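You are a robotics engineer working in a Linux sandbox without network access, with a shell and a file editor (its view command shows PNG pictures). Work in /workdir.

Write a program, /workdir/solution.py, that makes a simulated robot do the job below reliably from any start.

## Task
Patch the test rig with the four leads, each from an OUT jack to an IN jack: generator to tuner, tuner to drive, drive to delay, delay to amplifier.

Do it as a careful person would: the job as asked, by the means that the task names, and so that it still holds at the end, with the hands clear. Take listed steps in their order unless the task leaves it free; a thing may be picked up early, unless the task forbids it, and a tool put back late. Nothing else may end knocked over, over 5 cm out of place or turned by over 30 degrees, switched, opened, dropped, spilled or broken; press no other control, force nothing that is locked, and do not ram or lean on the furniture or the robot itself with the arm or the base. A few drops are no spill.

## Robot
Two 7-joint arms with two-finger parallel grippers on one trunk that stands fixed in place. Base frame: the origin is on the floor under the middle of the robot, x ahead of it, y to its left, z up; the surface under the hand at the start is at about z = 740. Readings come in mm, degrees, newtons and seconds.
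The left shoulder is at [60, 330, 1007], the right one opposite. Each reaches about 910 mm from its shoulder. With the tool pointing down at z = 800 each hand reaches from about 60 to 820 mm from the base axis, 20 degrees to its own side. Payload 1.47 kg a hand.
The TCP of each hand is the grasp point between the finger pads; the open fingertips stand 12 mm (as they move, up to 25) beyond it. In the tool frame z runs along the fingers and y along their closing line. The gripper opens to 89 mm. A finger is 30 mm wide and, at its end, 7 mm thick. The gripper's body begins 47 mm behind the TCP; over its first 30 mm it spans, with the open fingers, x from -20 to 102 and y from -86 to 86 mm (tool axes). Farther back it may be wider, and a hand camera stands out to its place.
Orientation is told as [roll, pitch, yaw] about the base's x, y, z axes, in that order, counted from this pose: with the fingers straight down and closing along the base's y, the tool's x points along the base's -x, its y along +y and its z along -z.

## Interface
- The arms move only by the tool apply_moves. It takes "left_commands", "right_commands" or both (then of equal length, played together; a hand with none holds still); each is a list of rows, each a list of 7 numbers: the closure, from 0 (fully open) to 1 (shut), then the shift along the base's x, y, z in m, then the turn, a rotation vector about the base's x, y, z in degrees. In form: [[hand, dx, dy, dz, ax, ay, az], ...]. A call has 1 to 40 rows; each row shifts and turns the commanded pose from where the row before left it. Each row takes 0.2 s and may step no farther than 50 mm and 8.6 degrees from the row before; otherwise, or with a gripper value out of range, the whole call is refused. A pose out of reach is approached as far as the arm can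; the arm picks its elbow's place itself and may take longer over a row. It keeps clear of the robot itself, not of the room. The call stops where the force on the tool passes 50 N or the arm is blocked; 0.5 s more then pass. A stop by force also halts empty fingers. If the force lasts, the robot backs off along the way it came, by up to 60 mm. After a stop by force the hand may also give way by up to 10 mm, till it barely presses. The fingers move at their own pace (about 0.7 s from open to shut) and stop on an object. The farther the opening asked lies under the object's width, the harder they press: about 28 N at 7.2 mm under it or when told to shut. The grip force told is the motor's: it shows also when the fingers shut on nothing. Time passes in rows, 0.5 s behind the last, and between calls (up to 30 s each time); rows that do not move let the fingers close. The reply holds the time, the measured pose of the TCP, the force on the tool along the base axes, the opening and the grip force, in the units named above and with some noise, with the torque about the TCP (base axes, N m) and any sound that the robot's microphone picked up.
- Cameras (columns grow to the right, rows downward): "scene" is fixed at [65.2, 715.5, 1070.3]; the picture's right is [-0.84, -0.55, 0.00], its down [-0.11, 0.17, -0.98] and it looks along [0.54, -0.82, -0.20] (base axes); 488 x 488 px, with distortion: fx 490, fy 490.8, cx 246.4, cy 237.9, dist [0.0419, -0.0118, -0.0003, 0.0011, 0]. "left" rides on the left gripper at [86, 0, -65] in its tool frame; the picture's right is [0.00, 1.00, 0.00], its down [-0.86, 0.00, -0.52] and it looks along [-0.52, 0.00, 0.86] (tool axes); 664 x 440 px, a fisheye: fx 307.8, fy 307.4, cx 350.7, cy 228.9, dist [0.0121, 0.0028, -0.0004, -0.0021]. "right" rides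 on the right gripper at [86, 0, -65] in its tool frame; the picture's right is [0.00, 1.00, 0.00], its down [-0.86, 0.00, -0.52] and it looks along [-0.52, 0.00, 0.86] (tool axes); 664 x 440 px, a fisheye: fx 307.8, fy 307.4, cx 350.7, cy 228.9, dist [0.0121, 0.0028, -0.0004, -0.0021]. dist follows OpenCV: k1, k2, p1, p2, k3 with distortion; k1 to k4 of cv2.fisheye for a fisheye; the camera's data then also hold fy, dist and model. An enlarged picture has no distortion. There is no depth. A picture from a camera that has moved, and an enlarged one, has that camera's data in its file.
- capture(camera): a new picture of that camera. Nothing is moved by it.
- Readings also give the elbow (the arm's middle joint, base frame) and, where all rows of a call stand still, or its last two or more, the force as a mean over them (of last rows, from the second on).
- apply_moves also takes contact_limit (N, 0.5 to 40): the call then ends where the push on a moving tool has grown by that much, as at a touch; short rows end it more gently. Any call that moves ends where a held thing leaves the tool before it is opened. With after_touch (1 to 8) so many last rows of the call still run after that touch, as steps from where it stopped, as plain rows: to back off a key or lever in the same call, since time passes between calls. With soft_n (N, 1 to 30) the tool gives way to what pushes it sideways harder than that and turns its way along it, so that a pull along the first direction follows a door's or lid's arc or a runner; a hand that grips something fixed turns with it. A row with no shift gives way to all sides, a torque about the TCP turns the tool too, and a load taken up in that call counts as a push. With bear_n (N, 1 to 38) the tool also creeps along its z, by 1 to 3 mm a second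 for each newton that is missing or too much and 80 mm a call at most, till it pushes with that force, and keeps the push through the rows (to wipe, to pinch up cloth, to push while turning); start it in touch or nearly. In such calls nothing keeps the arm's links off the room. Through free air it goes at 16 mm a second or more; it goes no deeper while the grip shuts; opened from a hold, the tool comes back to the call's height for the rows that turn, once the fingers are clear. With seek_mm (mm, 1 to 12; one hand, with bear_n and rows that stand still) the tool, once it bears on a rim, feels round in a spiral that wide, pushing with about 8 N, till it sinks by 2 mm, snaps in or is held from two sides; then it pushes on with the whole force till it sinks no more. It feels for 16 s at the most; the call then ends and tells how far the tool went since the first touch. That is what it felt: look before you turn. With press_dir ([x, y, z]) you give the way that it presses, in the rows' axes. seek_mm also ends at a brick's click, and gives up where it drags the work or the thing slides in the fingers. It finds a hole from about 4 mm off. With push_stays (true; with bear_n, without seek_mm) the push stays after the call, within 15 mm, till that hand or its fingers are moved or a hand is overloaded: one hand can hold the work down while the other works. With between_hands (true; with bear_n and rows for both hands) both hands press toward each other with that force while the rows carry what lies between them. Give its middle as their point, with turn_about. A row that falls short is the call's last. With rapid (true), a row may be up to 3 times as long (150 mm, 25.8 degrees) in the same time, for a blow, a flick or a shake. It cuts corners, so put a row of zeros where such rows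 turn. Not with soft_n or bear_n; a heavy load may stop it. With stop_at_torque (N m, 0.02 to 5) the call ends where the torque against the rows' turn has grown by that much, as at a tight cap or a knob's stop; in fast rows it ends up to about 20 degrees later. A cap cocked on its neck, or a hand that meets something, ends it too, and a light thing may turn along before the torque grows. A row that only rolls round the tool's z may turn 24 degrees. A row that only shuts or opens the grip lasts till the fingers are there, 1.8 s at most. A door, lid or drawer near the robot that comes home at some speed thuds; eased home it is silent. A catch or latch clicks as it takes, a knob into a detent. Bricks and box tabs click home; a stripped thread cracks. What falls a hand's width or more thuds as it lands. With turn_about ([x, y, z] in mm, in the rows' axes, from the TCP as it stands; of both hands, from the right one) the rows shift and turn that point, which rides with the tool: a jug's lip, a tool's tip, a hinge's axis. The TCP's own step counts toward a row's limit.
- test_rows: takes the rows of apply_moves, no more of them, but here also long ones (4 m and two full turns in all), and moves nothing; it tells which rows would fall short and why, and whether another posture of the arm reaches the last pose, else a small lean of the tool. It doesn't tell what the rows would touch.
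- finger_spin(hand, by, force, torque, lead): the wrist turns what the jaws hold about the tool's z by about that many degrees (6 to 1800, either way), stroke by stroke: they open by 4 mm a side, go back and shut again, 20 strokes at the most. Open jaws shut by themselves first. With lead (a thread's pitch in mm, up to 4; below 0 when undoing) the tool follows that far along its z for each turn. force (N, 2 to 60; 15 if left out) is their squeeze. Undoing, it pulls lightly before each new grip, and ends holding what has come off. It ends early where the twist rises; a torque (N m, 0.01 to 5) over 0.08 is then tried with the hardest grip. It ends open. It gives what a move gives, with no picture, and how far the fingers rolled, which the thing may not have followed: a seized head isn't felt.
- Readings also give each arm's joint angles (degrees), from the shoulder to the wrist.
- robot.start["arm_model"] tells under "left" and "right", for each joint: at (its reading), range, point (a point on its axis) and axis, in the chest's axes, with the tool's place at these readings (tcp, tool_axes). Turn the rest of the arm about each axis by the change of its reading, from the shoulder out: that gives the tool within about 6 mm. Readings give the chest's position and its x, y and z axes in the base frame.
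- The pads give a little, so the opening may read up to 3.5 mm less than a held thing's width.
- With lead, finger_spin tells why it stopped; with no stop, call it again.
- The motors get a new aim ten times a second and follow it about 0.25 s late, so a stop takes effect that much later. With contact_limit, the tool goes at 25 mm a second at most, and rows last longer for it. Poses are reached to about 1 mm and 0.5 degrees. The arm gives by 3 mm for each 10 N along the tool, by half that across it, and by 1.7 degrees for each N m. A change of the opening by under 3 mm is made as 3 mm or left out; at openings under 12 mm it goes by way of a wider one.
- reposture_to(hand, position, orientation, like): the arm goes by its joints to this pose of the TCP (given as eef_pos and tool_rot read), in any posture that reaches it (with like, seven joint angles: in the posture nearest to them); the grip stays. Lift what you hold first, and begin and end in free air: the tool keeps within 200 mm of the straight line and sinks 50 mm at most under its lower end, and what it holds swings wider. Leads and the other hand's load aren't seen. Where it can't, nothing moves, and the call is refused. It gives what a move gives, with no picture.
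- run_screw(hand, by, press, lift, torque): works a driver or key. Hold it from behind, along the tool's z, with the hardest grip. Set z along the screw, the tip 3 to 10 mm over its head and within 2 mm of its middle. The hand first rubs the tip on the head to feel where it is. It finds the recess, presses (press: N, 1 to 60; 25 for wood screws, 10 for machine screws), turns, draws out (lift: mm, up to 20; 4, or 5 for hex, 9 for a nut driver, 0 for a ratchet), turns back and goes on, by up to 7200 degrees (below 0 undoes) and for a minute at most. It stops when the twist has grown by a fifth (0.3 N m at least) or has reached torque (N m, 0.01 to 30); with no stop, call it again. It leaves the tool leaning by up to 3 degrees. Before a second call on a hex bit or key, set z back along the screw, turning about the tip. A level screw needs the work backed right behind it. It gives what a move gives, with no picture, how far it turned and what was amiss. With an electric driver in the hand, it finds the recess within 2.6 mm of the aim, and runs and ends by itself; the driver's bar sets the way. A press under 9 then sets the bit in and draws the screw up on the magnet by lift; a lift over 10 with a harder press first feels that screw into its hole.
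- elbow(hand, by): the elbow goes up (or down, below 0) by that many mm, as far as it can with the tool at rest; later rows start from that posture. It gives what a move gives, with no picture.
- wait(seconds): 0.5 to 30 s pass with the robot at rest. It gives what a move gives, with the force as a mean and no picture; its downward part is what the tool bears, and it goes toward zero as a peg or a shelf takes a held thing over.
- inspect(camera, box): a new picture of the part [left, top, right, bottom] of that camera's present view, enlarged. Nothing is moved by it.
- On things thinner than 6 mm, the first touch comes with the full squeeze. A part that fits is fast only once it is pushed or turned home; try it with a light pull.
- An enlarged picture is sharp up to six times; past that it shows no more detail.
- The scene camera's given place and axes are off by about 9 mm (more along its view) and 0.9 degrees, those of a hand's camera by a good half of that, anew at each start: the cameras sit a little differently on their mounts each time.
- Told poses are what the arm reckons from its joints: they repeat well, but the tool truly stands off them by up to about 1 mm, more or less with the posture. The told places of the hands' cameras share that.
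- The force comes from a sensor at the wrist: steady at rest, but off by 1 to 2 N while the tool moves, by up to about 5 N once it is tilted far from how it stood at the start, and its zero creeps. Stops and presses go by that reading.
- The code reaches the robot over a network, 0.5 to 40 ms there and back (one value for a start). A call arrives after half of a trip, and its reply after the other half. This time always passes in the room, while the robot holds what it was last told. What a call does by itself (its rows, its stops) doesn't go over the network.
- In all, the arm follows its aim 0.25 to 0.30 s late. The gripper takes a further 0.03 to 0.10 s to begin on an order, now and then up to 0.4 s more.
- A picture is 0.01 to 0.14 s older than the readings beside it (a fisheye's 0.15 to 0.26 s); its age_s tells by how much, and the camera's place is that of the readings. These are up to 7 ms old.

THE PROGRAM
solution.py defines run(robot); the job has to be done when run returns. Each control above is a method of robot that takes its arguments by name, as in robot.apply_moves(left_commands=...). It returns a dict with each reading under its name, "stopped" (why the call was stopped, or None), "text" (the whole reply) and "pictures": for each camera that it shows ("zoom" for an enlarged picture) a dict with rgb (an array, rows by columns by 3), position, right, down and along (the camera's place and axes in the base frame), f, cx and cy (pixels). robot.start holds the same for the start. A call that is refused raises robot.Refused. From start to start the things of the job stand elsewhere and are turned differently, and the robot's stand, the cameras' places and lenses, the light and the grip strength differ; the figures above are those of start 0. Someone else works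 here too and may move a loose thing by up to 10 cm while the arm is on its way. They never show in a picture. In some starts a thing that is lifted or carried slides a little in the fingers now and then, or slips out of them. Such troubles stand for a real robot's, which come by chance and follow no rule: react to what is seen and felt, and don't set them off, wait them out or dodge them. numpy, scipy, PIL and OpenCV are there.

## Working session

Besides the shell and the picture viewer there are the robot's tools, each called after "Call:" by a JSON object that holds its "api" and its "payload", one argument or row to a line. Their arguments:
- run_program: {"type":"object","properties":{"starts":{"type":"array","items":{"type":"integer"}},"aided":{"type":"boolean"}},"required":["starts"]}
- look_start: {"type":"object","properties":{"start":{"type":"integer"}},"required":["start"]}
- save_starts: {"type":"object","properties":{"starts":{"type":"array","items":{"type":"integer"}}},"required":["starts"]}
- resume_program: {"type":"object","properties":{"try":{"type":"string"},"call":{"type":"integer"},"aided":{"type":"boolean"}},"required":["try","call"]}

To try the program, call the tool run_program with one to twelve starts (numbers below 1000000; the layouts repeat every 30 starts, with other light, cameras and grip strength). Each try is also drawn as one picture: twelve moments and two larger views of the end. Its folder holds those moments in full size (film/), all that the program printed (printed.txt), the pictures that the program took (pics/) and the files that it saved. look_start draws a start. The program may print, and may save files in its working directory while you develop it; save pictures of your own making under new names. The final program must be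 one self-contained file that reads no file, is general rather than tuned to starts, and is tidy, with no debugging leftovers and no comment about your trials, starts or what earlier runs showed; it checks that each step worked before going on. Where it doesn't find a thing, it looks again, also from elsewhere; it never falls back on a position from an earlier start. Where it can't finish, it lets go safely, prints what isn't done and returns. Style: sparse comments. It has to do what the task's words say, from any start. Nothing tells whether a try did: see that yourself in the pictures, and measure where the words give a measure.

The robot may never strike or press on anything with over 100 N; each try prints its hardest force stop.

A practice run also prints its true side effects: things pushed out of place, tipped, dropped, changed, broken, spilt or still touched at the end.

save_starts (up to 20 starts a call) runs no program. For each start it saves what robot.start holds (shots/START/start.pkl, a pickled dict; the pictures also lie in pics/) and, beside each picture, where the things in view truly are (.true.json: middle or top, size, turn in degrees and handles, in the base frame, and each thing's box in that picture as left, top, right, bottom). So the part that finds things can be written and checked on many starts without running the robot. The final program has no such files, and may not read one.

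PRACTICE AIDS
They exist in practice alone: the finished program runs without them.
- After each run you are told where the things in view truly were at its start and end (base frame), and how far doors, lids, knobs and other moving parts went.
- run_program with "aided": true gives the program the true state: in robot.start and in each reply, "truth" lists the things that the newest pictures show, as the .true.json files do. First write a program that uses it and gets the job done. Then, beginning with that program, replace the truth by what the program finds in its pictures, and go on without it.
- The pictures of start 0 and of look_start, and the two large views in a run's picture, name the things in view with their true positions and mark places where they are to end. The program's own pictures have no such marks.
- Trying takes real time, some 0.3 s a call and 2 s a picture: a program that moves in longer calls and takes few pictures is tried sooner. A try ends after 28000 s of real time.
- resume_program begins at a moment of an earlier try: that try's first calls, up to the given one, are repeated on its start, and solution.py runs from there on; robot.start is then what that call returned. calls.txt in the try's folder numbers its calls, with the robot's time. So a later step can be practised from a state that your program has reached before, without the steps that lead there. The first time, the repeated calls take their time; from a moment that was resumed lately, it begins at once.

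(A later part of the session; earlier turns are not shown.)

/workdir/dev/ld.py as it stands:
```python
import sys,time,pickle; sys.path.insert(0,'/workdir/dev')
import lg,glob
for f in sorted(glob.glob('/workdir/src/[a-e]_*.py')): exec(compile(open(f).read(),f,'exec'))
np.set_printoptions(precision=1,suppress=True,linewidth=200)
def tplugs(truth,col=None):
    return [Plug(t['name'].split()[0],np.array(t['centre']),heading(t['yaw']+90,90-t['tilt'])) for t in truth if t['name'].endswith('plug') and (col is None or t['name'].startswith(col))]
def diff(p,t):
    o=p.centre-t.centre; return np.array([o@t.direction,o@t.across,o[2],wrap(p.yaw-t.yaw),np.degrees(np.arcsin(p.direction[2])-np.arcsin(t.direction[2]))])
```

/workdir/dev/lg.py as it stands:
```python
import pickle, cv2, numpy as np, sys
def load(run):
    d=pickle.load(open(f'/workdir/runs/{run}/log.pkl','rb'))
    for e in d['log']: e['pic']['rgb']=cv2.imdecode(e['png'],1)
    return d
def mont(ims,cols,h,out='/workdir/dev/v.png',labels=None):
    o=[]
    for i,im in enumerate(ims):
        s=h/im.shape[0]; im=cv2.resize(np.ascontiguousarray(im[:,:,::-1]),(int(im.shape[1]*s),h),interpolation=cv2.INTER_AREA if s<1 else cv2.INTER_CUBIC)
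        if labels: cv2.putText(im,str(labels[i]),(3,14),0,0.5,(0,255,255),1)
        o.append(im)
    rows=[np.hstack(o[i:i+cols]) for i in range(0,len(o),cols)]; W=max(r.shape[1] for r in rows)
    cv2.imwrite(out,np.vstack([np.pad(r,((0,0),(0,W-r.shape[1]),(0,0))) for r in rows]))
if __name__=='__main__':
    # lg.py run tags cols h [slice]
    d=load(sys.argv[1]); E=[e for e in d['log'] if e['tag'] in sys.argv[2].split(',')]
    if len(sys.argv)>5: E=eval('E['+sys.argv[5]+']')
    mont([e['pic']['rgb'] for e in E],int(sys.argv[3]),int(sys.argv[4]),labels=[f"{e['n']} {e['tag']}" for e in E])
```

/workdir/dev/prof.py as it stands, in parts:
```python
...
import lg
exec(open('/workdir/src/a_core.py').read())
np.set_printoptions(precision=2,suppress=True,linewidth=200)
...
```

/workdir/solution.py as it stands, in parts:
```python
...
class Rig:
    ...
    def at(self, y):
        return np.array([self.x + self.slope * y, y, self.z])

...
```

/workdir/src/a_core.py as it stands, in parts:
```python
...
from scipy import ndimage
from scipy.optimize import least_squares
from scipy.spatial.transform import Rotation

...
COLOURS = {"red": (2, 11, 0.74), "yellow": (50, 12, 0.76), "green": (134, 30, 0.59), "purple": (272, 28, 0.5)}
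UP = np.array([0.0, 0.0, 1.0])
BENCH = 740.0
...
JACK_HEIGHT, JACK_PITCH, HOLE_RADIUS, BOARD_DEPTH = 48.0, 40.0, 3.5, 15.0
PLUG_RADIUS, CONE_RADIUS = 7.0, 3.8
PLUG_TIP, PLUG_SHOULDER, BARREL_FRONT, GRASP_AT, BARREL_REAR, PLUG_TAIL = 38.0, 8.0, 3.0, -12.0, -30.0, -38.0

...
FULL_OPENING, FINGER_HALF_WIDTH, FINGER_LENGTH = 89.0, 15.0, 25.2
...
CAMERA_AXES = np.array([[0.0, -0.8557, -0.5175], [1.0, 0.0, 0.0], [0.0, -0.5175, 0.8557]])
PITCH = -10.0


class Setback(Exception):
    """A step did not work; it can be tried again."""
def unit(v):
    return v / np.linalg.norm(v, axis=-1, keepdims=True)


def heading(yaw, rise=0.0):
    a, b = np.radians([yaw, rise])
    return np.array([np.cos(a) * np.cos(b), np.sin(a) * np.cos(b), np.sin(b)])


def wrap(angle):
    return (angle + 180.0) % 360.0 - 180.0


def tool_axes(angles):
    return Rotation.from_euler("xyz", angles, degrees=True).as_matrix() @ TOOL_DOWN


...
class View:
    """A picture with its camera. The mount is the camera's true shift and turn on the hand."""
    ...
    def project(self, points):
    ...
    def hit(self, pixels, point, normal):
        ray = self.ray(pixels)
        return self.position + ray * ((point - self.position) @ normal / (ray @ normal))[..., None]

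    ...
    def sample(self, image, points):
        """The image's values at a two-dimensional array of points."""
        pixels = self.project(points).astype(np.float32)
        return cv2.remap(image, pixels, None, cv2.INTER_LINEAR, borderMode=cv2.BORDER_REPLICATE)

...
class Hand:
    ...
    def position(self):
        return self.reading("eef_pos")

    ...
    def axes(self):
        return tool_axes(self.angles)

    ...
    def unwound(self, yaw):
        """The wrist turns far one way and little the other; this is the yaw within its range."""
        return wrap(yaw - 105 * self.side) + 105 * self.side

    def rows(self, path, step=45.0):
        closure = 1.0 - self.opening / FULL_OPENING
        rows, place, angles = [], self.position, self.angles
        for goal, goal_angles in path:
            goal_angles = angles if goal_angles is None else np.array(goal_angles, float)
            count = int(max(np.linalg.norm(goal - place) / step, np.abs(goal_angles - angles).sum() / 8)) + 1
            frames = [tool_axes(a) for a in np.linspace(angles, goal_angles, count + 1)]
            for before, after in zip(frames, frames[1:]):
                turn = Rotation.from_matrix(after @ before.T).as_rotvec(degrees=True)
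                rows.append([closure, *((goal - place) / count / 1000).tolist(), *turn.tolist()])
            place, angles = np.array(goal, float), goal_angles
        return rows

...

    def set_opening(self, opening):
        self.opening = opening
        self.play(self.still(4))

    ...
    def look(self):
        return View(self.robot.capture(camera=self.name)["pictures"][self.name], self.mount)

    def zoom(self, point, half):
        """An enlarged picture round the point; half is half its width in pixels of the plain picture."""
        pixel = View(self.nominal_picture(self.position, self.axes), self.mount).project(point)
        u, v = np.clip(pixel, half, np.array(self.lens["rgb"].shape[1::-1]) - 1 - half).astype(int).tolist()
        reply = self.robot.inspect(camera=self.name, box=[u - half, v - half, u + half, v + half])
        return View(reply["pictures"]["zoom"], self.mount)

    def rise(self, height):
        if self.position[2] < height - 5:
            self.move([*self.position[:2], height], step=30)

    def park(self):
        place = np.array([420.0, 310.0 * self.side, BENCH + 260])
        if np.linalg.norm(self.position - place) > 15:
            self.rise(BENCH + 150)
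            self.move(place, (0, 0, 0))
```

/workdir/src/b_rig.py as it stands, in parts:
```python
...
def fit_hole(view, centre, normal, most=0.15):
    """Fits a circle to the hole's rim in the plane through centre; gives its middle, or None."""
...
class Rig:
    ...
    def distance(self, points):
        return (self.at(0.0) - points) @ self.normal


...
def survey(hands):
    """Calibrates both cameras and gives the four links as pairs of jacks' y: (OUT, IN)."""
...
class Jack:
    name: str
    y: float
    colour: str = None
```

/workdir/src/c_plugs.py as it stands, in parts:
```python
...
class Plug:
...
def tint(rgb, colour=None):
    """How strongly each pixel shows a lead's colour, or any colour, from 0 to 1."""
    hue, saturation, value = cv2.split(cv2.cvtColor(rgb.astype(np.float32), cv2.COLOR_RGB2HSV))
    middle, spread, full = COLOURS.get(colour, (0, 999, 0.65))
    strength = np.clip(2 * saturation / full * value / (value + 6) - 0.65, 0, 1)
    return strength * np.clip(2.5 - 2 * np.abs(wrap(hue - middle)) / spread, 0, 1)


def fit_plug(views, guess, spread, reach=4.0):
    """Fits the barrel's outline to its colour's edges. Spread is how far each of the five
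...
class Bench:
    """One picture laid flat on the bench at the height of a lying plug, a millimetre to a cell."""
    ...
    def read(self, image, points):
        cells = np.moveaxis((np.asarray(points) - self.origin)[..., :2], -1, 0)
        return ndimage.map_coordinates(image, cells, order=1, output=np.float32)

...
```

View /workdir/dev/v.png

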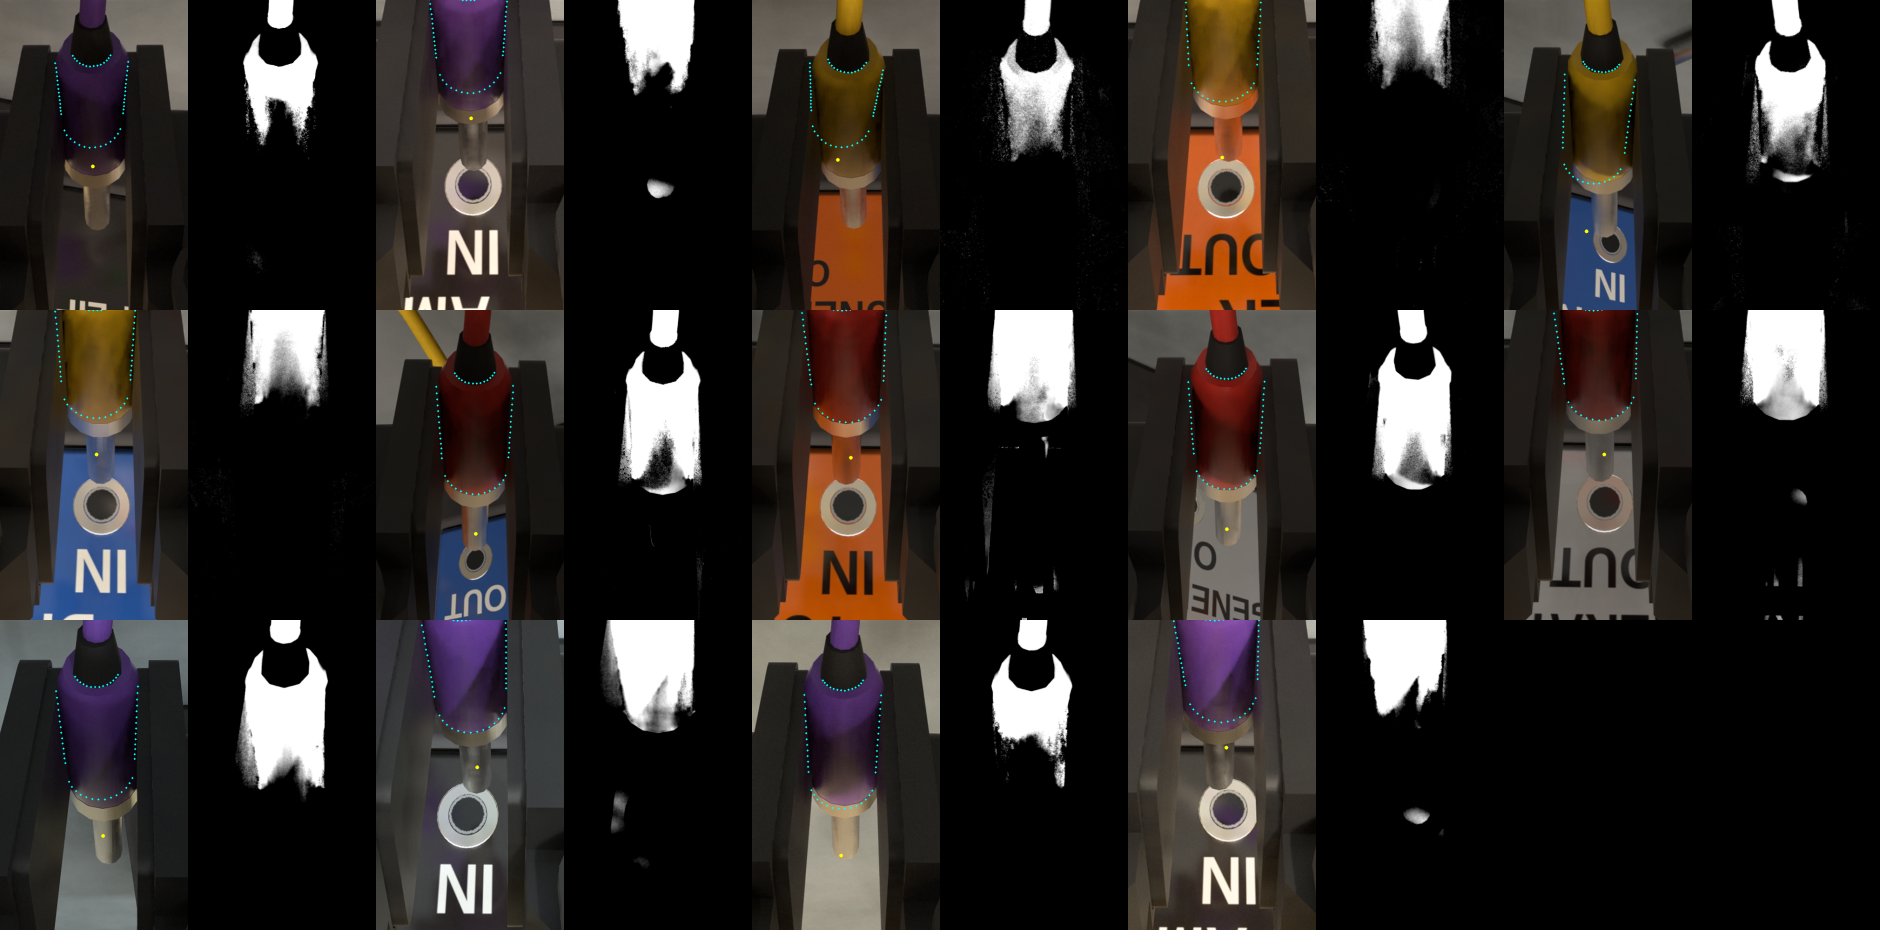

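```bash
cd /workdir && cat > dev/t7.py <<'E'
exec(open('/workdir/dev/ld.py').read())
import itertools
E_=[]
for run in('011_start0','011_start5','011_start12'):
    d=lg.load(run)
    for e in d['log']:
        if e['tag']!='hover': continue
        v=View(e['pic'],d['mount'][e['hand']]); T=tplugs(e['truth'])
        t=min(T,key=lambda t:np.linalg.norm(v.project(t.at(-12))-332))
        E_.append((v,t))
for BARREL_FRONT,BARREL_REAR,PLUG_RADIUS in[(3,-30,7),(2.5,-30,7),(2.5,-29.5,7),(2,-29.5,7),(2.5,-29.5,6.9)]:
    D=[diff(fit_plug([v],t,np.array([5,5,3,8,5.]))[0],t) for v,t in E_]
    with np.printoptions(precision=2): print(BARREL_FRONT,BARREL_REAR,PLUG_RADIUS,np.median(D,0),np.std(D,0))
E
python3 dev/t7.py
cat > dev/exp2.py <<'E'
def run(robot):
    hands=[Hand(robot,'right'),Hand(robot,'left')]
    for h in hands: h.park()
    print([(j['at'],j['range']) for j in robot.start['arm_model']['right']['joints']] if 'joints' in robot.start['arm_model']['right'] else robot.start['arm_model']['right'])
    h=hands[0]; first=True
    for x in (500,630):
      for y in (-400,-300,-200,-100,0,100,150,200,250):
        out=[]
        for pitch in(-10,-22):
          lo=None
          for yaw in (0,15,25,35,45,55,70):
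            rows=h.rows([(np.array([x,y,830.]),(0,pitch,yaw)),(np.array([x,y,767.]),None)],400)
            t=robot.test_rows(right_commands=rows)['text']
            if 'fall short' in t:
                if first: print(t); first=False
                break
            lo=yaw
          out.append(lo)
        print(x,y,out, t[-150:] if y in(-400,200) else '')
E
cat src/a_core.py dev/exp2.py > solution.py
```

```text
3 -30 7 [ 1.29  0.48 -1.58  0.07 -1.71] [1.54 1.1  2.1  0.34 0.97]
2.5 -30 7 [ 1.6   0.5  -1.24  0.07 -0.16] [1.52 1.11 2.02 0.36 1.07]
2.5 -29.5 7 [ 1.27  0.51 -0.81  0.07  1.08] [1.48 1.11 1.93 0.38 1.23]
2 -29.5 7 [ 1.62  0.5  -0.21  0.08  2.77] [1.45 1.12 1.84 0.42 1.51]
2.5 -29.5 6.9 [0.01 0.56 0.68 0.08 0.11] [1.52 1.12 1.96 0.35 1.11]
```

Call:
{"api": "run_program", "payload": {
  "starts": [0]
}}

```text
start 0: the program ran to its end; ended at 6 s after 188 calls; force stops 0; side effects: none; picture: runs/012_start0/film.png
truly, at the start (base frame, mm): red patch lead middle [519.0, 227.0, 743.0]; red plug middle [640.0, 202.0, 747.0], turned -118.0 degrees; red plug middle [607.0, 140.0, 747.0], turned -118.0 degrees; yellow patch lead middle [485.0, 40.0, 743.0]; yellow plug middle [604.0, 74.0, 747.0], turned -90.0 degrees; yellow plug middle [604.0, 4.0, 747.0], turned -90.0 degrees; green patch lead middle [515.0, -131.0, 743.0]; green plug middle [625.0, -75.0, 747.0], turned -80.0 degrees; green plug middle [637.0, -144.0, 747.0], turned -79.0 degrees; purple patch lead middle [484.0, -276.0, 743.0]; purple plug middle [583.0, -203.0, 747.0], turned -70.0 degrees; purple plug middle [608.0, -268.0, 747.0], turned -70.0 degrees; cedar brace middle [520.0, 341.0, 745.0], turned 0.0 degrees; cedar brace middle [520.0, 383.0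, 745.0], turned 0.0 degrees
truly, at the end (base frame, mm): red patch lead middle [519.0, 227.0, 743.0]; red plug middle [640.0, 202.0, 747.0], turned -118.0 degrees; red plug middle [607.0, 140.0, 747.0], turned -118.0 degrees; yellow patch lead middle [485.0, 40.0, 743.0]; yellow plug middle [604.0, 74.0, 747.0], turned -90.0 degrees; yellow plug middle [604.0, 4.0, 747.0], turned -90.0 degrees; green patch lead middle [515.0, -131.0, 743.0]; green plug middle [625.0, -75.0, 747.0], turned -80.0 degrees; green plug middle [637.0, -144.0, 747.0], turned -79.0 degrees; purple patch lead middle [484.0, -276.0, 743.0]; purple plug middle [583.0, -203.0, 747.0], turned -70.0 degrees; purple plug middle [608.0, -268.0, 747.0], turned -70.0 degrees; cedar brace middle [520.0, 341.0, 745.0], turned 0.0 degrees; cedar brace middle [520.0, 383.0, 745.0], turned 0.0 degrees; finger brace middle [520.0, 425.0, 746.0], turned 0.0 degrees; cedar brace middle [600.0, 341.0, 745.0], turned 0.0 degrees
{'at': [79.0, -33.6, -45.17, 119.78, -23.15, 85.65, -139.1], 'range': [[-175.0, 175.0], [-116.0, 118.0], [-175.0, 175.0], [-3.0, 181.0], [-175.0, 175.0], [-95.0, 178.0], [-175.0, 175.0]], 'point': [[60.0, -330.0, 0.0], [60.0, -330.0, 0.0], [29.1, -489.2, 244.0], [71.5, -466.0, 264.5], [353.7, -262.1, 309.9], [353.7, -262.1, 309.9], [411.2, -212.2, 212.9]], 'axis': [[0.0, 0.0, 1.0], [-0.9816, 0.1909, 0.0], [-0.1056, -0.5432, 0.8329], [-0.5793, 0.7144, 0.3925], [0.754, 0.6526, -0.075], [-0.6544, 0.7561, 0.0004], [0.0003, 0.0008, -1.0]], 'slides': [False, False, False, False, False, False, False], 'tcp': [411.3, -212.1, 63.1], 'tool_axes': [[-1.0, 0.0005, -0.0003], [0.0005, 1.0, 0.0008], [0.0003, 0.0008, -1.0]]}
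right hand would fall short: row 7 (row 7: joint 7 at its end (1 is at the shoulder); short by 51.0 mm and 1.0 degrees; another posture of the arm reaches the last pose)
500 -400 [25, 25] short: row 8, 9 (row 8: joint 7 at its end (1 is at the shoulder); short by 14.0 mm and 3.0 degrees; another posture of the arm reaches the last pose)
500 -300 [45, 35] 
500 -200 [55, 55] 
500 -100 [55, 55] 
500 0 [70, 70] 
500 100 [70, 70] 
500 150 [55, 70] 
500 200 [None, None] uld fall short: row 3, 4 (row 3: the arm would meet the other arm; short by 18.0 mm and 1.0 degrees; another posture of the arm reaches the last pose)
500 250 [None, None] 
630 -400 [25, 25] short: row 8, 9 (row 8: joint 7 at its end (1 is at the shoulder); short by 31.0 mm and 5.0 degrees; another posture of the arm reaches the last pose)
630 -300 [35, 35] 
630 -200 [45, 45] 
630 -100 [55, 55] 
630 0 [55, 55] 
630 100 [45, 55] 
630 150 [45, 45] 
630 200 [None, 55] row 11, 12, 13 (row 11: joint 1 at its end (1 is at the shoulder); short by 27.0 mm and 3.0 degrees; another posture of the arm reaches the last pose)
630 250 [None, None]
```

```bash
cd /workdir && python3 - <<'E'
s=open('/workdir/src/a_core.py').read()
s=s.replace("PLUG_RADIUS, CONE_RADIUS = 7.0, 3.8","PLUG_RADIUS, CONE_RADIUS, CABLE_RADIUS = 6.9, 3.8, 2.3")
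s=s.replace("38.0, 8.0, 3.0, -12.0, -30.0, -38.0","38.0, 8.0, 2.5, -12.0, -29.5, -38.0")
a=s.index("    def rows(self, path"); b=s.index("    def set_opening")
s=s[:a]+'''    def rows(self, path, step=45.0, turn=8.0):
        closure = 1.0 - self.opening / FULL_OPENING
        rows, place, angles = [], self.position, self.angles
        for goal, goal_angles in path:
            goal_angles = angles if goal_angles is None else np.array(goal_angles, float)
            count = int(max(np.linalg.norm(goal - place) / step, np.abs(goal_angles - angles).sum() / turn)) + 1
            frames = [tool_axes(a) for a in np.linspace(angles, goal_angles, count + 1)]
            for before, after in zip(frames, frames[1:]):
                spin = Rotation.from_matrix(after @ before.T).as_rotvec(degrees=True)
                rows.append([closure, *((goal - place) / count / 1000).tolist(), *spin.tolist()])
            place, angles = np.array(goal, float), goal_angles
        return rows

    def still(self, count):
        return [[1.0 - self.opening / FULL_OPENING] + [0.0] * 6] * count

    def play(self, rows, **options):
        """Plays the rows; tells whether they ran to their end."""
        for first in range(0, len(rows), 40):
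            self.reply = self.robot.apply_moves(**{f"{self.name}_commands": rows[first:first + 40]}, **options)
            if self.reply["stopped"]:
                return False
        return True

    def follow(self, path, step=45.0, **options):
        """Goes through poses (place, angles or None) where nothing should be in the way."""
        place, angles = path[-1]
        for poses in (path, path[-1:]):
            if not self.play(self.rows(poses, step) + self.still(2), **options):
                break
            turned = 0.0 if angles is None else np.abs(self.angles - angles).max()
            if np.linalg.norm(self.position - place) < 3 and turned < 2:
                return
        raise Setback(f"the {self.name} hand did not get to {np.round(place)}: {self.reply['stopped'] or 'out of reach'}")

    def move(self, place, angles=None, step=45.0, **options):
        self.follow([(np.array(place, float), angles)], step, **options)

    def feel(self, place, limit, step=2.5):
        """Moves slowly toward the place; tells whether it touched something."""
        return not self.play(self.rows([(place, None)], step), contact_limit=limit)

    def reaches(self, path):
        rows = self.rows(path, 150.0, 45.0)
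        return len(rows) <= 40 and "fall short" not in self.robot.test_rows(**{f"{self.name}_commands": rows})["text"]

'''+s[b:]
a=s.index("    def rise(self")
s=s[:a]+'''    def rise(self, height):
        for _ in range(3):
            if self.position[2] < height - 5:
                self.play(self.rows([(np.array([*self.position[:2], height]), None)], 25.0))
        if self.position[2] < height - 20:
            raise Setback(f"the {self.name} hand cannot rise")

    def travel(self, place, angles):
        """Goes to a pose by way of a height that is clear of the plugs and pedals."""
        self.rise(CLEAR_HEIGHT)
        over = [(np.array([*place[:2], CLEAR_HEIGHT]), angles)] if place[2] < CLEAR_HEIGHT else []
        self.follow(over + [(np.array(place, float), angles)])

    def park(self):
        place = np.array([420.0, 350.0 * self.side, BENCH + 260])
        if np.linalg.norm(self.position - place) > 15:
            self.travel(place, (0, 0, 0))


'''
s=s.replace("PITCH = -10.0\n","PITCH, AMPLIFIER_PITCH = -10.0, -22.0\nCLEAR_HEIGHT = BENCH + 140\n")
open('/workdir/src/a_core.py','w').write(s)

s=open('/workdir/src/c_plugs.py').read()
s=s.rstrip()+'''

    def cable(self, plug):
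        """Points on the cable behind a plug, 4 mm apart."""
        points, yaw, turns = [plug.at(PLUG_TAIL)], plug.yaw + 180, np.arange(-30, 31, 3)
        while len(points) < 40:
            ways = np.array([heading(yaw + turn) for turn in turns])
            support = self.read(self.tints[plug.colour], points[-1] + ways[:, None] * np.arange(4, 15)[:, None]).mean(1)
            if support.max() < 0.2:
                break
            yaw += np.average(turns, weights=support ** 6)
            points.append(points[-1] + 4 * heading(yaw))
        return np.array(points)

    def clutter(self, plug, others):
        """Points of all that lies or hangs near the plug, its own cable aside."""
        cells = 2 * np.argwhere((tint(self.rgb) * self.seen)[::2, ::2] > 0.5)
        points = self.origin + np.c_[cells, np.zeros(len(cells))]
        foreign = sum(self.tints[c] for c in COLOURS if c != plug.colour)[tuple(cells.T)] > 0.5
        own = ((cdist(points, plug.at(np.arange(-34, PLUG_TIP, 2.0))).min(1) < 11)
               | (cdist(points, self.cable(plug)).min(1) < 6.5))
        pins = [other.at(np.arange(4, PLUG_TIP, 2.0), side) for other in others for side in (-3, 3)
                if other.colour != plug.colour or np.linalg.norm(other.centre - plug.centre) > 12]
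        points = np.concatenate([points[foreign | ~own], *pins])
        return points[np.linalg.norm(points - plug.centre, axis=1) < 230]


def room(clutter, point, yaw, half_length=FINGER_HALF_WIDTH + 2):
    """How far to either side of a stretch on the bench nothing lies."""
    offsets = clutter - point
    beside = np.abs(offsets @ heading(yaw)) < half_length
    return np.abs(offsets[beside] @ heading(yaw + 90)).min(initial=40.0)


'''
open('/workdir/src/c_plugs.py','w').write(s)
s=open('/workdir/src/a_core.py').read()
s=s.replace("from scipy.optimize import least_squares\n","from scipy.optimize import least_squares, linear_sum_assignment\nfrom scipy.spatial.distance import cdist\n")
open('/workdir/src/a_core.py','w').write(s)
E
cat > src/d_held.py <<'E'
def see_held(hand, held, view):
    return held


E
cat > src/e_job.py <<'E'
@dataclass
class Grasp:
    """Fingers round a point of something that lies on the bench."""
    point: np.ndarray
    yaw: float
    pitch: float
    opening: float

    @property
    def angles(self):
        return 0.0, self.pitch, self.yaw

    @property
    def place(self):
        """The TCP with the fingertips on the bench."""
        lean = np.radians(abs(self.pitch))
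        height = BENCH + FINGER_LENGTH * np.cos(lean) + FINGER_HALF_WIDTH * np.sin(lean)
        down = tool_axes(self.angles)[:, 2]
        return self.point + down * (height - self.point[2]) / down[2]

    def pose(self, above=0.0):
        return self.place + above * UP, self.angles

    def fits(self, clutter):
        return room(clutter, self.point, self.yaw) >= self.opening / 2 + 10.5


class Patcher:
    def __init__(self, hands, links):
        self.hands, self.links = hands, links
        self.jacks = [jack for link in links for jack in link]
        self.amplifier = links[-1][1]
        self.snags = dict.fromkeys(COLOURS, 0)
        self.random = np.random.default_rng(0)

    def use(self, hand):
        for other in self.hands:
            if other is not hand:
                other.park()

    def by_nearness(self, y):
        return sorted(self.hands, key=lambda hand: -hand.side * y)

    def clears_rig(self, rig, place, angles):
        """Whether fingers, body and front box of the gripper keep off the board, pedals and amplifier."""
        points = place + GRIPPER_CORNERS @ tool_axes(angles).T
        height = points[:, 2] - BENCH
        top = np.where(points[:, 1] < self.amplifier.y + 40, AMPLIFIER_HEIGHT, PEDAL_HEIGHT)
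        return np.all((height > top) | (rig.distance(points) > np.where(height < 30, BOARD_DEPTH + 3, 5)))

    # Looking and choosing

    def overview(self, shift):
        """The loose plugs, each with the clutter round it."""
        sightings = []
        for hand in self.hands:
            self.use(hand)
            hand.travel([540 + shift[0], (140 + shift[1]) * hand.side, BENCH + 260], (0, 10, 0))
            bench = Bench(hand.look(), hand.rig)
            for colour in COLOURS:
                sightings += [(score - abs(plug.centre[1] - bench.view.position[1]) / 800, plug, bench)
                              for plug, score in bench.plugs(colour)]
        loose = {}
        for _, plug, bench in sorted(sightings, key=lambda s: -s[0]):
            kin = [other for other in loose if other.colour == plug.colour]
            seated = sum(jack.colour == plug.colour for jack in self.jacks)
            if len(kin) + seated < 2 and all(np.linalg.norm(other.centre - plug.centre) > 13 for other in kin):
                loose[plug] = bench
        return {plug: bench.clutter(plug, loose) for plug, bench in loose.items()}

    def assign(self, loose):
        """Each lead's link: the one it has begun, or else one near where it lies."""
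        links = {jack.colour: link for link in self.links for jack in link if jack.colour}
        fresh = [colour for colour in COLOURS if colour not in links and any(p.colour == colour for p in loose)]
        free = [link for link in self.links if not any(jack.colour for jack in link)]
        if fresh and free:
            lead_y = [[np.mean([p.centre[1] for p in loose if p.colour == colour])] for colour in fresh]
            link_y = [[np.mean([jack.y for jack in link])] for link in free]
            for i, k in zip(*linear_sum_assignment(cdist(lead_y, link_y, "sqeuclidean"))):
                links[fresh[i]] = free[k]
        return links

    def choose(self, loose):
        """The plug and jack to join next, or None."""
        blocked = {plug: not Grasp(plug.at(GRASP_AT), plug.yaw, PITCH, PLUG_OPENING).fits(clutter)
                   for plug, clutter in loose.items()}
        options = []
        for colour, link in self.assign(loose).items():
            plugs = sorted((p for p in loose if p.colour == colour), key=lambda p: p.centre[1])
            jacks = sorted((jack for jack in link if not jack.colour), key=lambda jack: jack.y)
            low, high = sorted(jack.y for jack in link)
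            covered = sum(low - 25 < p.centre[1] < high + 25 for p in loose if p.colour != colour)
            pairs = zip(plugs, jacks) if len(plugs) == len(jacks) else itertools.product(plugs, jacks)
            for plug, jack in pairs:
                cost = 100 * blocked[plug] + 40 * self.snags[colour]
                if len(jacks) == 2:
                    inward = (jack.y - plug.centre[1]) * (1 if jack is jacks[0] else -1)
                    cost += 110 + 20 * covered + 30 * sum(blocked[p] for p in plugs) + 0.5 * np.clip(inward, 0, 100)
                options.append((cost, plug, jack))
        return min(options, key=lambda option: option[0])[1:] if options else None

    def study(self, hand, rough):
        """A close look from straight above; gives the plug, the picture and the clutter."""
        self.use(hand)
        hand.travel([np.clip(rough.centre[0] + 40, 380, 620), rough.centre[1], BENCH + 250], (0, 10, 0))
        bench = Bench(hand.zoom(rough.at(-40.0), 150), hand.rig)
        plugs = [plug for colour in COLOURS for plug, _ in bench.plugs(colour)]
        near = [p for p in plugs if p.colour == rough.colour and np.linalg.norm(p.centre - rough.centre) < 25]
        if not near:
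            raise Setback(f"the {rough.colour} plug is no longer where it was")
        plug = min(near, key=lambda p: np.linalg.norm(p.centre - rough.centre))
        plug = fit_plug([bench.view], plug, LYING)[0]
        return plug, bench, bench.clutter(plug, plugs)

    # Taking and putting down

    def grip(self, hand, grasp, thickness):
        """Feels down to the bench and shuts."""
        hand.move(*grasp.pose(hand.position[2] - grasp.place[2]), step=10)
        hand.feel(grasp.place - 2 * UP, 3)
        if hand.position[2] > grasp.place[2] + 2.5:
            raise Setback("something is under the fingers")
        hand.move([*grasp.place[:2], hand.position[2] + 0.6], step=2)
        hand.set_opening(0)
        if not thickness[0] < hand.width < thickness[1]:
            raise Setback(f"the fingers shut to {hand.width:.1f} mm")

    def pick(self, hand, plug, grasp):
        """Takes the plug by its barrel; gives it in the tool frame."""
        hand.opening = grasp.opening
        hand.travel(*grasp.pose(HOVER))
        seen, fits = fit_plug([hand.zoom(plug.at(GRASP_AT), 80)], plug, LYING, reach=6.0)
        if fits.mean() < 0.6:
            raise Setback(f"the {plug.colour} plug is not clearly in sight")
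        grasp.point, grasp.yaw = seen.at(GRASP_AT), grasp.yaw + np.clip(wrap(seen.yaw - plug.yaw), -3, 3)
        self.grip(hand, grasp, (11.5, 15.5))
        centre = hand.axes.T @ (grasp.point - GRASP_AT * heading(grasp.yaw) - hand.position)
        direction = hand.axes.T @ heading(grasp.yaw)
        return Plug(plug.colour, centre * [1, 0, 1], unit(direction * [1, 0, 1]))

    def let_go(self, hand):
        """Lowers what the hand holds onto the bench, opens and rises."""
        if hand.opening == 0 and hand.width > 2:
            short = 90 - hand.rig.distance(hand.position)
            if short > 0 and hand.position[2] > BENCH + 45:
                hand.feel(hand.position - short * hand.rig.normal, 15, step=5)
            hand.feel(np.array([*hand.position[:2], BENCH + FINGER_LENGTH + 3]), 3, step=3)
        if hand.position[2] < CLEAR_HEIGHT - 5 or hand.opening == 0:
            hand.set_opening(max(hand.opening, hand.width + 8) if hand.opening == 0 else hand.opening)
        hand.rise(CLEAR_HEIGHT)

    def cable_grasp(self, hand, plug, bench, clutter):
        """The place nearest behind the plug where this hand can take the cable, or None."""
        cable, options = bench.cable(plug), []
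        for k in range(5, len(cable) - 3):
            point = bench.view.hit(bench.view.project(cable[k]), (BENCH + CABLE_RADIUS) * UP, UP)
            way = cable[k - 3] - cable[k + 3]
            for askew in (0, 20):
                yaw = hand.unwound(np.degrees(np.arctan2(way[1], way[0])) + askew * hand.side)
                grasp = Grasp(point, yaw, 0.0, CABLE_OPENING + 0.5 * askew)
                lack = max(grasp.opening / 2 + 10.5 - room(clutter, point, yaw), 0)
                if self.clears_rig(hand.rig, *grasp.pose()):
                    options.append((20 * lack + 4 * k + 2 * askew + self.random.uniform(0, 1 + 25 * self.snags[plug.colour]), grasp))
        for _, grasp in sorted(options, key=lambda option: option[0])[:25]:
            if hand.reaches([grasp.pose(CLEAR_HEIGHT - BENCH), grasp.pose()]):
                return grasp
        return None

    def free_place(self, hand, plug, grasp, clutter, jack):
        """Where to draw the cable so that the plug, trailing behind, comes to lie clear."""
        length = np.linalg.norm(plug.at(GRASP_AT) - grasp.point)
        before = cdist(clutter, plug.at(np.arange(-30, 30, 5.0))).min(1, initial=99) > 12
        options = []
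        for back, aside in itertools.product(range(20, 141, 15), range(-120, 121, 15)):
            goal = grasp.point - back * hand.rig.normal + aside * np.cross(UP, hand.rig.normal)
            track = [plug.at(GRASP_AT)]
            for point in np.linspace(grasp.point, goal, 12)[1:]:
                way = unit((track[-1] - point) * [1, 1, 0])
                track.append(point + length * way)
            yaw = np.degrees(np.arctan2(way[1], way[0]))
            swept = np.count_nonzero(cdist(clutter[before], track).min(1, initial=99) < 12)
            cost = (4 * max(30 - room(clutter, track[-1], yaw, 28), 0) + 0.1 * np.hypot(back, aside) + 0.3 * min(swept, 60)
                    + 0.7 * max(abs(yaw) - 20, 0) + 0.3 * max(abs(track[-1][1] - jack.y) - 130, 0)
                    + self.random.uniform(0, 1 + 8 * self.snags[plug.colour]))
            if goal[0] > 360 and self.amplifier.y - 120 < goal[1] < max(self.jacks[0].y + 50, grasp.point[1]):
                options.append((cost, Grasp(goal, grasp.yaw + wrap(yaw - grasp.yaw), 0.0, 0.0)))
        for _, goal in sorted(options, key=lambda option: option[0])[:25]:
            if hand.reaches([grasp.pose(CLEAR_HEIGHT - BENCH), grasp.pose(), goal.pose()]):
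                return goal
        return None

    def draw_clear(self, hand, plug, bench, clutter, jack):
        """Draws a plug that cannot be taken as it lies to a free place, by its cable."""
        grasp = self.cable_grasp(hand, plug, bench, clutter)
        goal = grasp and self.free_place(hand, plug, grasp, clutter, jack)
        if not goal:
            raise Setback(f"the {hand.name} hand finds no hold on the {plug.colour} lead")
        hand.opening = grasp.opening
        hand.travel(*grasp.pose(HOVER))
        view = hand.zoom(grasp.point, 60)
        aside = np.arange(-7, 7.1, 0.25)
        strip = Plug(plug.colour, grasp.point, heading(grasp.yaw)).at(*np.meshgrid(np.arange(-5.0, 6), aside))
        profile = view.sample(tint(view.rgb, plug.colour), strip).mean(1)
        if profile.max() < 0.4:
            raise Setback(f"the {plug.colour} cable is no longer where it was")
        grasp.point = grasp.point + np.average(aside, weights=profile ** 2) * heading(grasp.yaw + 90)
        self.grip(hand, grasp, (0.8, 15.5))
        hand.follow([grasp.pose(8), goal.pose(8), goal.pose(2)], step=5, contact_limit=CARRY_FORCE)
        self.let_go(hand)

    # Plugging in

    def aim(self, hand, held, point):
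        """The pose that puts the held plug's tip on the point, square to the rig."""
        x, y, z = held.direction
        angles = (0.0, np.degrees(np.arctan2(-z, -x)), hand.rig.yaw - np.degrees(np.arcsin(y)))
        return point - tool_axes(angles) @ (held.centre + PLUG_TIP * held.direction), angles

    def route(self, hand, held, jack, start, angles, draw_back):
        """The way from the bench over the other plugs to just before the jack."""
        normal = hand.rig.normal
        before, square = self.aim(hand, held, hand.rig.at(jack.y) - 15 * normal)
        over = before - 12 * normal + 38 * UP
        drawn = start - draw_back * heading(angles[2]) + 6 * UP
        lifted = np.array([min(drawn[0] - 8, over[0] - 5), drawn[1], over[2]])
        return [(drawn, angles), (lifted, angles), (over, square), (before, square)]

    def push(self, hand, held, force, **options):
        """Bears on the plug along the jack's axis; tells whether it snapped in."""
        tip = hand.axes @ (held.centre + PLUG_TIP * held.direction)
        hand.play(hand.still(5), bear_n=force, press_dir=hand.rig.normal.tolist(), turn_about=tip.tolist(), **options)
        return any(line.startswith("heard") and "snap" in line for line in hand.reply["text"].splitlines())

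    def insert(self, hand, held, jack):
        """Tells whether the plug was heard to snap home."""
        normal = hand.rig.normal
        for seek in (4, 6, 9):
            hole = hand.rig.at(jack.y)
            view = hand.zoom(hole - 35 * normal, 80)
            held = see_held(hand, held, view)
            seen = fit_hole(view, hole, normal)
            hole = hole if seen is None else seen
            hand.move(*self.aim(hand, held, hole - 6 * normal), step=5)
            tip = held.centre + PLUG_TIP * held.direction
            hand.move(hole - 4 * normal - hand.axes @ tip, step=5)
            hand.feel(hand.position + 11 * normal, 5, step=1)
            snapped = self.push(hand, held, 30, seek_mm=seek)
            depth = -hand.rig.distance(hand.position + hand.axes @ tip)
            if hand.width < 10:
                raise Setback(f"the {held.colour} plug left the fingers")
            if snapped or depth > 15:
                jack.colour = held.colour
                return snapped or self.push(hand, held, 38)
            hand.move(hand.position - (depth + 10) * normal, step=5)
            hand.move(*self.aim(hand, held, hole - 15 * normal), step=5)
        raise Setback(f"the {held.colour} plug did not find the {jack.name} jack")

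    def gap(self, hand, jack):
        """How far the plug stands out from home, or None where none is in the jack."""
        normal, hole = hand.rig.normal, hand.rig.at(jack.y)
        hand.travel(hole - 50 * normal + 105 * UP, (0, PITCH, hand.rig.yaw))
        view = hand.zoom(hole - 30 * normal, 75)
        fitted = [fit_plug([view], Plug(jack.colour, hole - (PLUG_SHOULDER + out) * normal, normal), SEATED)
                  for out in (0, 7, 14, 21)]
        plug, fits = max(fitted, key=lambda fit: fit[1].mean())
        return hand.rig.distance(plug.at(PLUG_SHOULDER)) if fits.mean() > 0.55 else None

    def release(self, hand):
        hand.set_opening(26)
        hand.follow([(hand.position - 14 * hand.rig.normal + 75 * UP, None)], step=15)

    def pitch_for(self, jack):
        return AMPLIFIER_PITCH if jack is self.amplifier else PITCH

    def press_home(self, hand, jack, gap):
        """Takes a plug that stands in its jack anew and pushes it with the full force."""
        normal = hand.rig.normal
        direction = tool_axes((0, self.pitch_for(jack), 0)).T @ heading(0)
        held = Plug(jack.colour, np.array([0, 0, 17.0]) + 16 * direction, direction)
        place, angles = self.aim(hand, held, hand.rig.at(jack.y) + (PLUG_TIP - PLUG_SHOULDER - gap) * normal)
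        hand.opening = 26
        hand.travel(place - 10 * normal + 45 * UP, angles)
        if hand.feel(place, 4):
            raise Setback(f"something is in the way at the {jack.name} jack")
        hand.set_opening(0)
        snapped = self.push(hand, held, 38)
        self.release(hand)
        return snapped

    def confirm(self, hand, jack, snapped):
        """Looks whether the plug is home, and presses it home if not."""
        for pressed in range(3):
            gap = self.gap(hand, jack)
            if gap is None:
                colour, jack.colour = jack.colour, None
                raise Setback(f"the {colour} plug is not in the {jack.name} jack")
            if gap < 2.2 and (snapped or pressed):
                jack.home = True
                return
            snapped = self.press_home(hand, jack, gap)
        raise Setback(f"the plug does not go home in the {jack.name} jack")

    def plug_grasp(self, hand, plug, jack):
        """A grasp from which this hand can bring the plug to the jack, or None."""
        for askew in (0, 8):
            yaw = hand.unwound(plug.yaw + askew * hand.side)
            grasp = Grasp(plug.at(GRASP_AT), yaw, self.pitch_for(jack), PLUG_OPENING + 0.55 * askew)
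            home = hand.rig.at(jack.y) - 20 * hand.rig.normal + 20 * UP
            spare = (grasp.place, (0, grasp.pitch, yaw - 3 * hand.side))
            if (abs(yaw) < 150 and self.clears_rig(hand.rig, *grasp.pose())
                    and hand.reaches([grasp.pose(CLEAR_HEIGHT - BENCH), spare, (home, (0, grasp.pitch, hand.rig.yaw))])):
                return grasp
        return None

    def connect(self, rough, jack):
        """Brings the plug into the jack, or first to a place where it can be taken."""
        hands = self.by_nearness((rough.centre[1] + jack.y) / 2)
        for hand in hands:
            self.use(hand)
            if self.plug_grasp(hand, rough, jack):
                break
        else:
            hand = self.by_nearness(rough.centre[1])[0]
        plug, bench, clutter = self.study(hand, rough)
        grasp = self.plug_grasp(hand, plug, jack)
        if grasp is None or not grasp.fits(clutter) or self.snags[plug.colour] % 3 == 2:
            self.snags[plug.colour] += self.snags[plug.colour] % 3 == 2
            self.draw_clear(hand, plug, bench, clutter, jack)
            return
        held = self.pick(hand, plug, grasp)
        crossed = room(clutter, plug.at(22.0), plug.yaw) < 8
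        hand.follow(self.route(hand, held, jack, hand.position, grasp.angles, 45 if crossed else 0), 5, contact_limit=CARRY_FORCE)
        snapped = self.insert(hand, held, jack)
        self.release(hand)
        self.confirm(hand, jack, snapped)
        self.snags[plug.colour] = 0

    def step(self):
        """Does the next thing that is left to do."""
        for jack in self.jacks:
            if jack.colour and not jack.home:
                hand = self.by_nearness(jack.y)[0]
                self.use(hand)
                self.confirm(hand, jack, False)
        for shift in ((0, 0), (-110, 60), (30, -90), (-40, 160)):
            choice = self.choose(self.overview(shift))
            if choice:
                try:
                    return self.connect(*choice)
                except Setback:
                    self.snags[choice[0].colour] += 1
                    raise
        raise Setback("no loose plug is in sight")

    def inspect_all(self):
        for jack in sorted(self.jacks, key=lambda jack: jack.y):
            hand = self.by_nearness(jack.y)[0]
            self.use(hand)
            self.confirm(hand, jack, True)

    def work(self):
        for _ in range(40):
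            try:
                if not all(jack.home for jack in self.jacks):
                    self.step()
                else:
                    self.inspect_all()
                    return
            except Setback as setback:
                print("Trying again:", setback)
                for hand in self.hands:
                    self.let_go(hand)


def run(robot):
    hands = [Hand(robot, "right"), Hand(robot, "left")]
    for hand in hands:
        hand.park()
    patcher = Patcher(hands, survey(hands))
    patcher.work()
    for hand in hands:
        hand.park()
    print("Not done:", [jack.name for jack in patcher.jacks if not jack.home])
E
python3 - <<'E'
s=open('/workdir/src/b_rig.py').read()
s=s.replace("    colour: str = None\n","    colour: str = None\n    home: bool = False\n")
open('/workdir/src/b_rig.py','w').write(s)
s=open('/workdir/src/a_core.py').read()
s=s.replace("CLEAR_HEIGHT = BENCH + 140\n","""CLEAR_HEIGHT, HOVER = BENCH + 140, 60.0
GRIPPER_CORNERS = np.array([(x, side * y, z) for side in (-1, 1) for x, y, z in (
    (-15, 18, 25), (15, 18, 25), (-20, 70, -47), (102, 70, -47), (-56, 35, -85), (102, 50, -85))], float)
PLUG_OPENING, CABLE_OPENING, CARRY_FORCE = 20.0, 14.0, 10.0

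# How far a plug may be off a first guess: along, across and up in mm, to the side and up in degrees.
LYING = np.array([5.0, 5.0, 0.05, 8.0, 0.1])
SEATED = np.array([6.0, 1.5, 0.1, 2.0, 0.3])
""").replace("PLUG_RADIUS, CONE_RADIUS","PEDAL_HEIGHT, AMPLIFIER_HEIGHT = 95.0, 215.0\nPLUG_RADIUS, CONE_RADIUS")
open('/workdir/src/a_core.py','w').write(s)
E
cat > dev/hooks.py <<'E'

# ---- dev hooks ----
import pickle, sys, time, traceback
LOG=[]; TRUTH=[None]; SPY=[None]; HANDS=[]
np.set_printoptions(precision=1,suppress=True,linewidth=200)
def _caller():
    f=sys._getframe(2)
    while f and f.f_code.co_name in('look','zoom','g','w','play','follow','move','feel','travel','rise','<listcomp>'): f=f.f_back
    return f.f_code.co_name
class Spy:
    def __init__(s,r): s.r=r; s.start=r.start; s.Refused=r.Refused; s.n=0; s.last=r.start
    def __getattr__(s,k):
        f=getattr(s.r,k)
        def g(**a):
            o=f(**a); s.n+=1
            if k in('capture','inspect'):
                TRUTH[0]=o.get('truth'); pic=dict(list(o['pictures'].values())[0])
                png=cv2.imencode('.png',pic.pop('rgb'),[cv2.IMWRITE_PNG_COMPRESSION,1])[1]
                LOG.append(dict(n=s.n,tag=_caller(),hand=a['camera'],pic=pic,png=png,truth=o.get('truth'),read={k:v for k,v in s.last.items() if k not in('pictures','truth','arm_model')}))
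            elif k!='test_rows':
                s.last=o; h='left' if 'left_commands' in a else 'right'
                ex=[l[:90].replace('the ','') for l in o['text'].split('\n') if not l.startswith(('left_','right_','time','chest','left joints','right joints'))]
                if ex: print(f'  [{s.n}]',_caller(),h[0],np.array(o[h+'_eef_pos']),np.array(o[h+'_tool_rot']),'F',np.array(o[h+'_force']),'w',o[h+'_grip_width'],ex)
            return o
        return g
def _fmt(a):
    if isinstance(a,Plug): return f'{a.colour}{a.centre}y{a.yaw:.0f}' if a.centre[2]>100 else f'held{a.centre}{np.degrees(a.direction)}'
    if isinstance(a,Hand): return a.name[0]
    if isinstance(a,Jack): return f'{a.name}@{a.y:.0f}'
    if isinstance(a,Grasp): return f'G{a.point}y{a.yaw:.0f}o{a.opening:.0f}'
    if isinstance(a,(tuple,list)): return '('+' '.join(_fmt(x) for x in a)+')'
    if isinstance(a,dict): return ' '.join(f'{k.colour[0]}{k.centre[:2].round().astype(int)}y{k.yaw:.0f}r{room(v,k.at(GRASP_AT),k.yaw):.0f}' for k,v in sorted(a.items(),key=lambda kv:kv[0].centre[1]))
    if isinstance(a,(float,np.floating)): return f'{a:.1f}'
    if isinstance(a,(bool,np.bool_,int,str)) or a is None: return str(a)
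    return '.'
def _trace(owner,name,args=True):
    f=getattr(owner,name) if owner else globals()[name]
    def w(*a,**k):
        r=f(*a,**k); print(f'[{SPY[0].n}]',name,*([_fmt(x) for x in a[1:]] if args else []),'->',_fmt(r)); return r
    setattr(owner,name,w) if owner else globals().__setitem__(name,w)
for _n in('overview','choose','study','cable_grasp','free_place','pick','insert','gap','press_home'): _trace(Patcher,_n,_n in('gap','press_home'))
_sh=see_held
def see_held(hand,held,view):
    LOG[-1]['held']=(held.colour,held.centre,held.direction)
    T=[t for t in TRUTH[0] or [] if t['name']==held.colour+' plug']; tip=lambda p:p.centre+38*p.direction
    if T:
        t=min(T,key=lambda t:np.linalg.norm(np.array(t['centre'])-hand.position-hand.axes@held.centre))
        d=heading(t['yaw']+90,90-t['tilt']); tt=np.array(t['centre'])+38*d
        print('   true-nominal tip',tt-hand.position-hand.axes@tip(held),'yaw',t['yaw']+90,'tilt',t['tilt'],'w',hand.width)
    r=_sh(hand,held,view)
    if r is not held: print('   seen-nominal tip',hand.axes@(tip(r)-tip(held)),'dir',np.degrees(hand.axes@r.direction)[1:])
    return r
_hi=Hand.__init__
def _init(s,*a): _hi(s,*a); HANDS.append(s)
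Hand.__init__=_init
_run=run
def run(robot):
    SPY[0]=Spy(robot); t0=time.time()
    try: _run(SPY[0])
    finally:
        print('real',round(time.time()-t0),'calls',SPY[0].n)
        pickle.dump(dict(log=LOG,mount={h.name:h.mount for h in HANDS},rig={h.name:(h.rig.x,h.rig.slope,h.rig.z) for h in HANDS if h.rig}),open('log.pkl','wb'))
E
cat > build.sh <<'E'
#!/bin/sh
# build.sh [final]
cd /workdir; if [ "$1" = final ]; then cat src/[a-e]_*.py > solution.py; else cat src/[a-e]_*.py dev/hooks.py > solution.py; fi; python3 -m pyflakes solution.py 2>/dev/null; python3 -c "import solution"
E
chmod +x build.sh; ./build.sh
```

```text
(no output)
```

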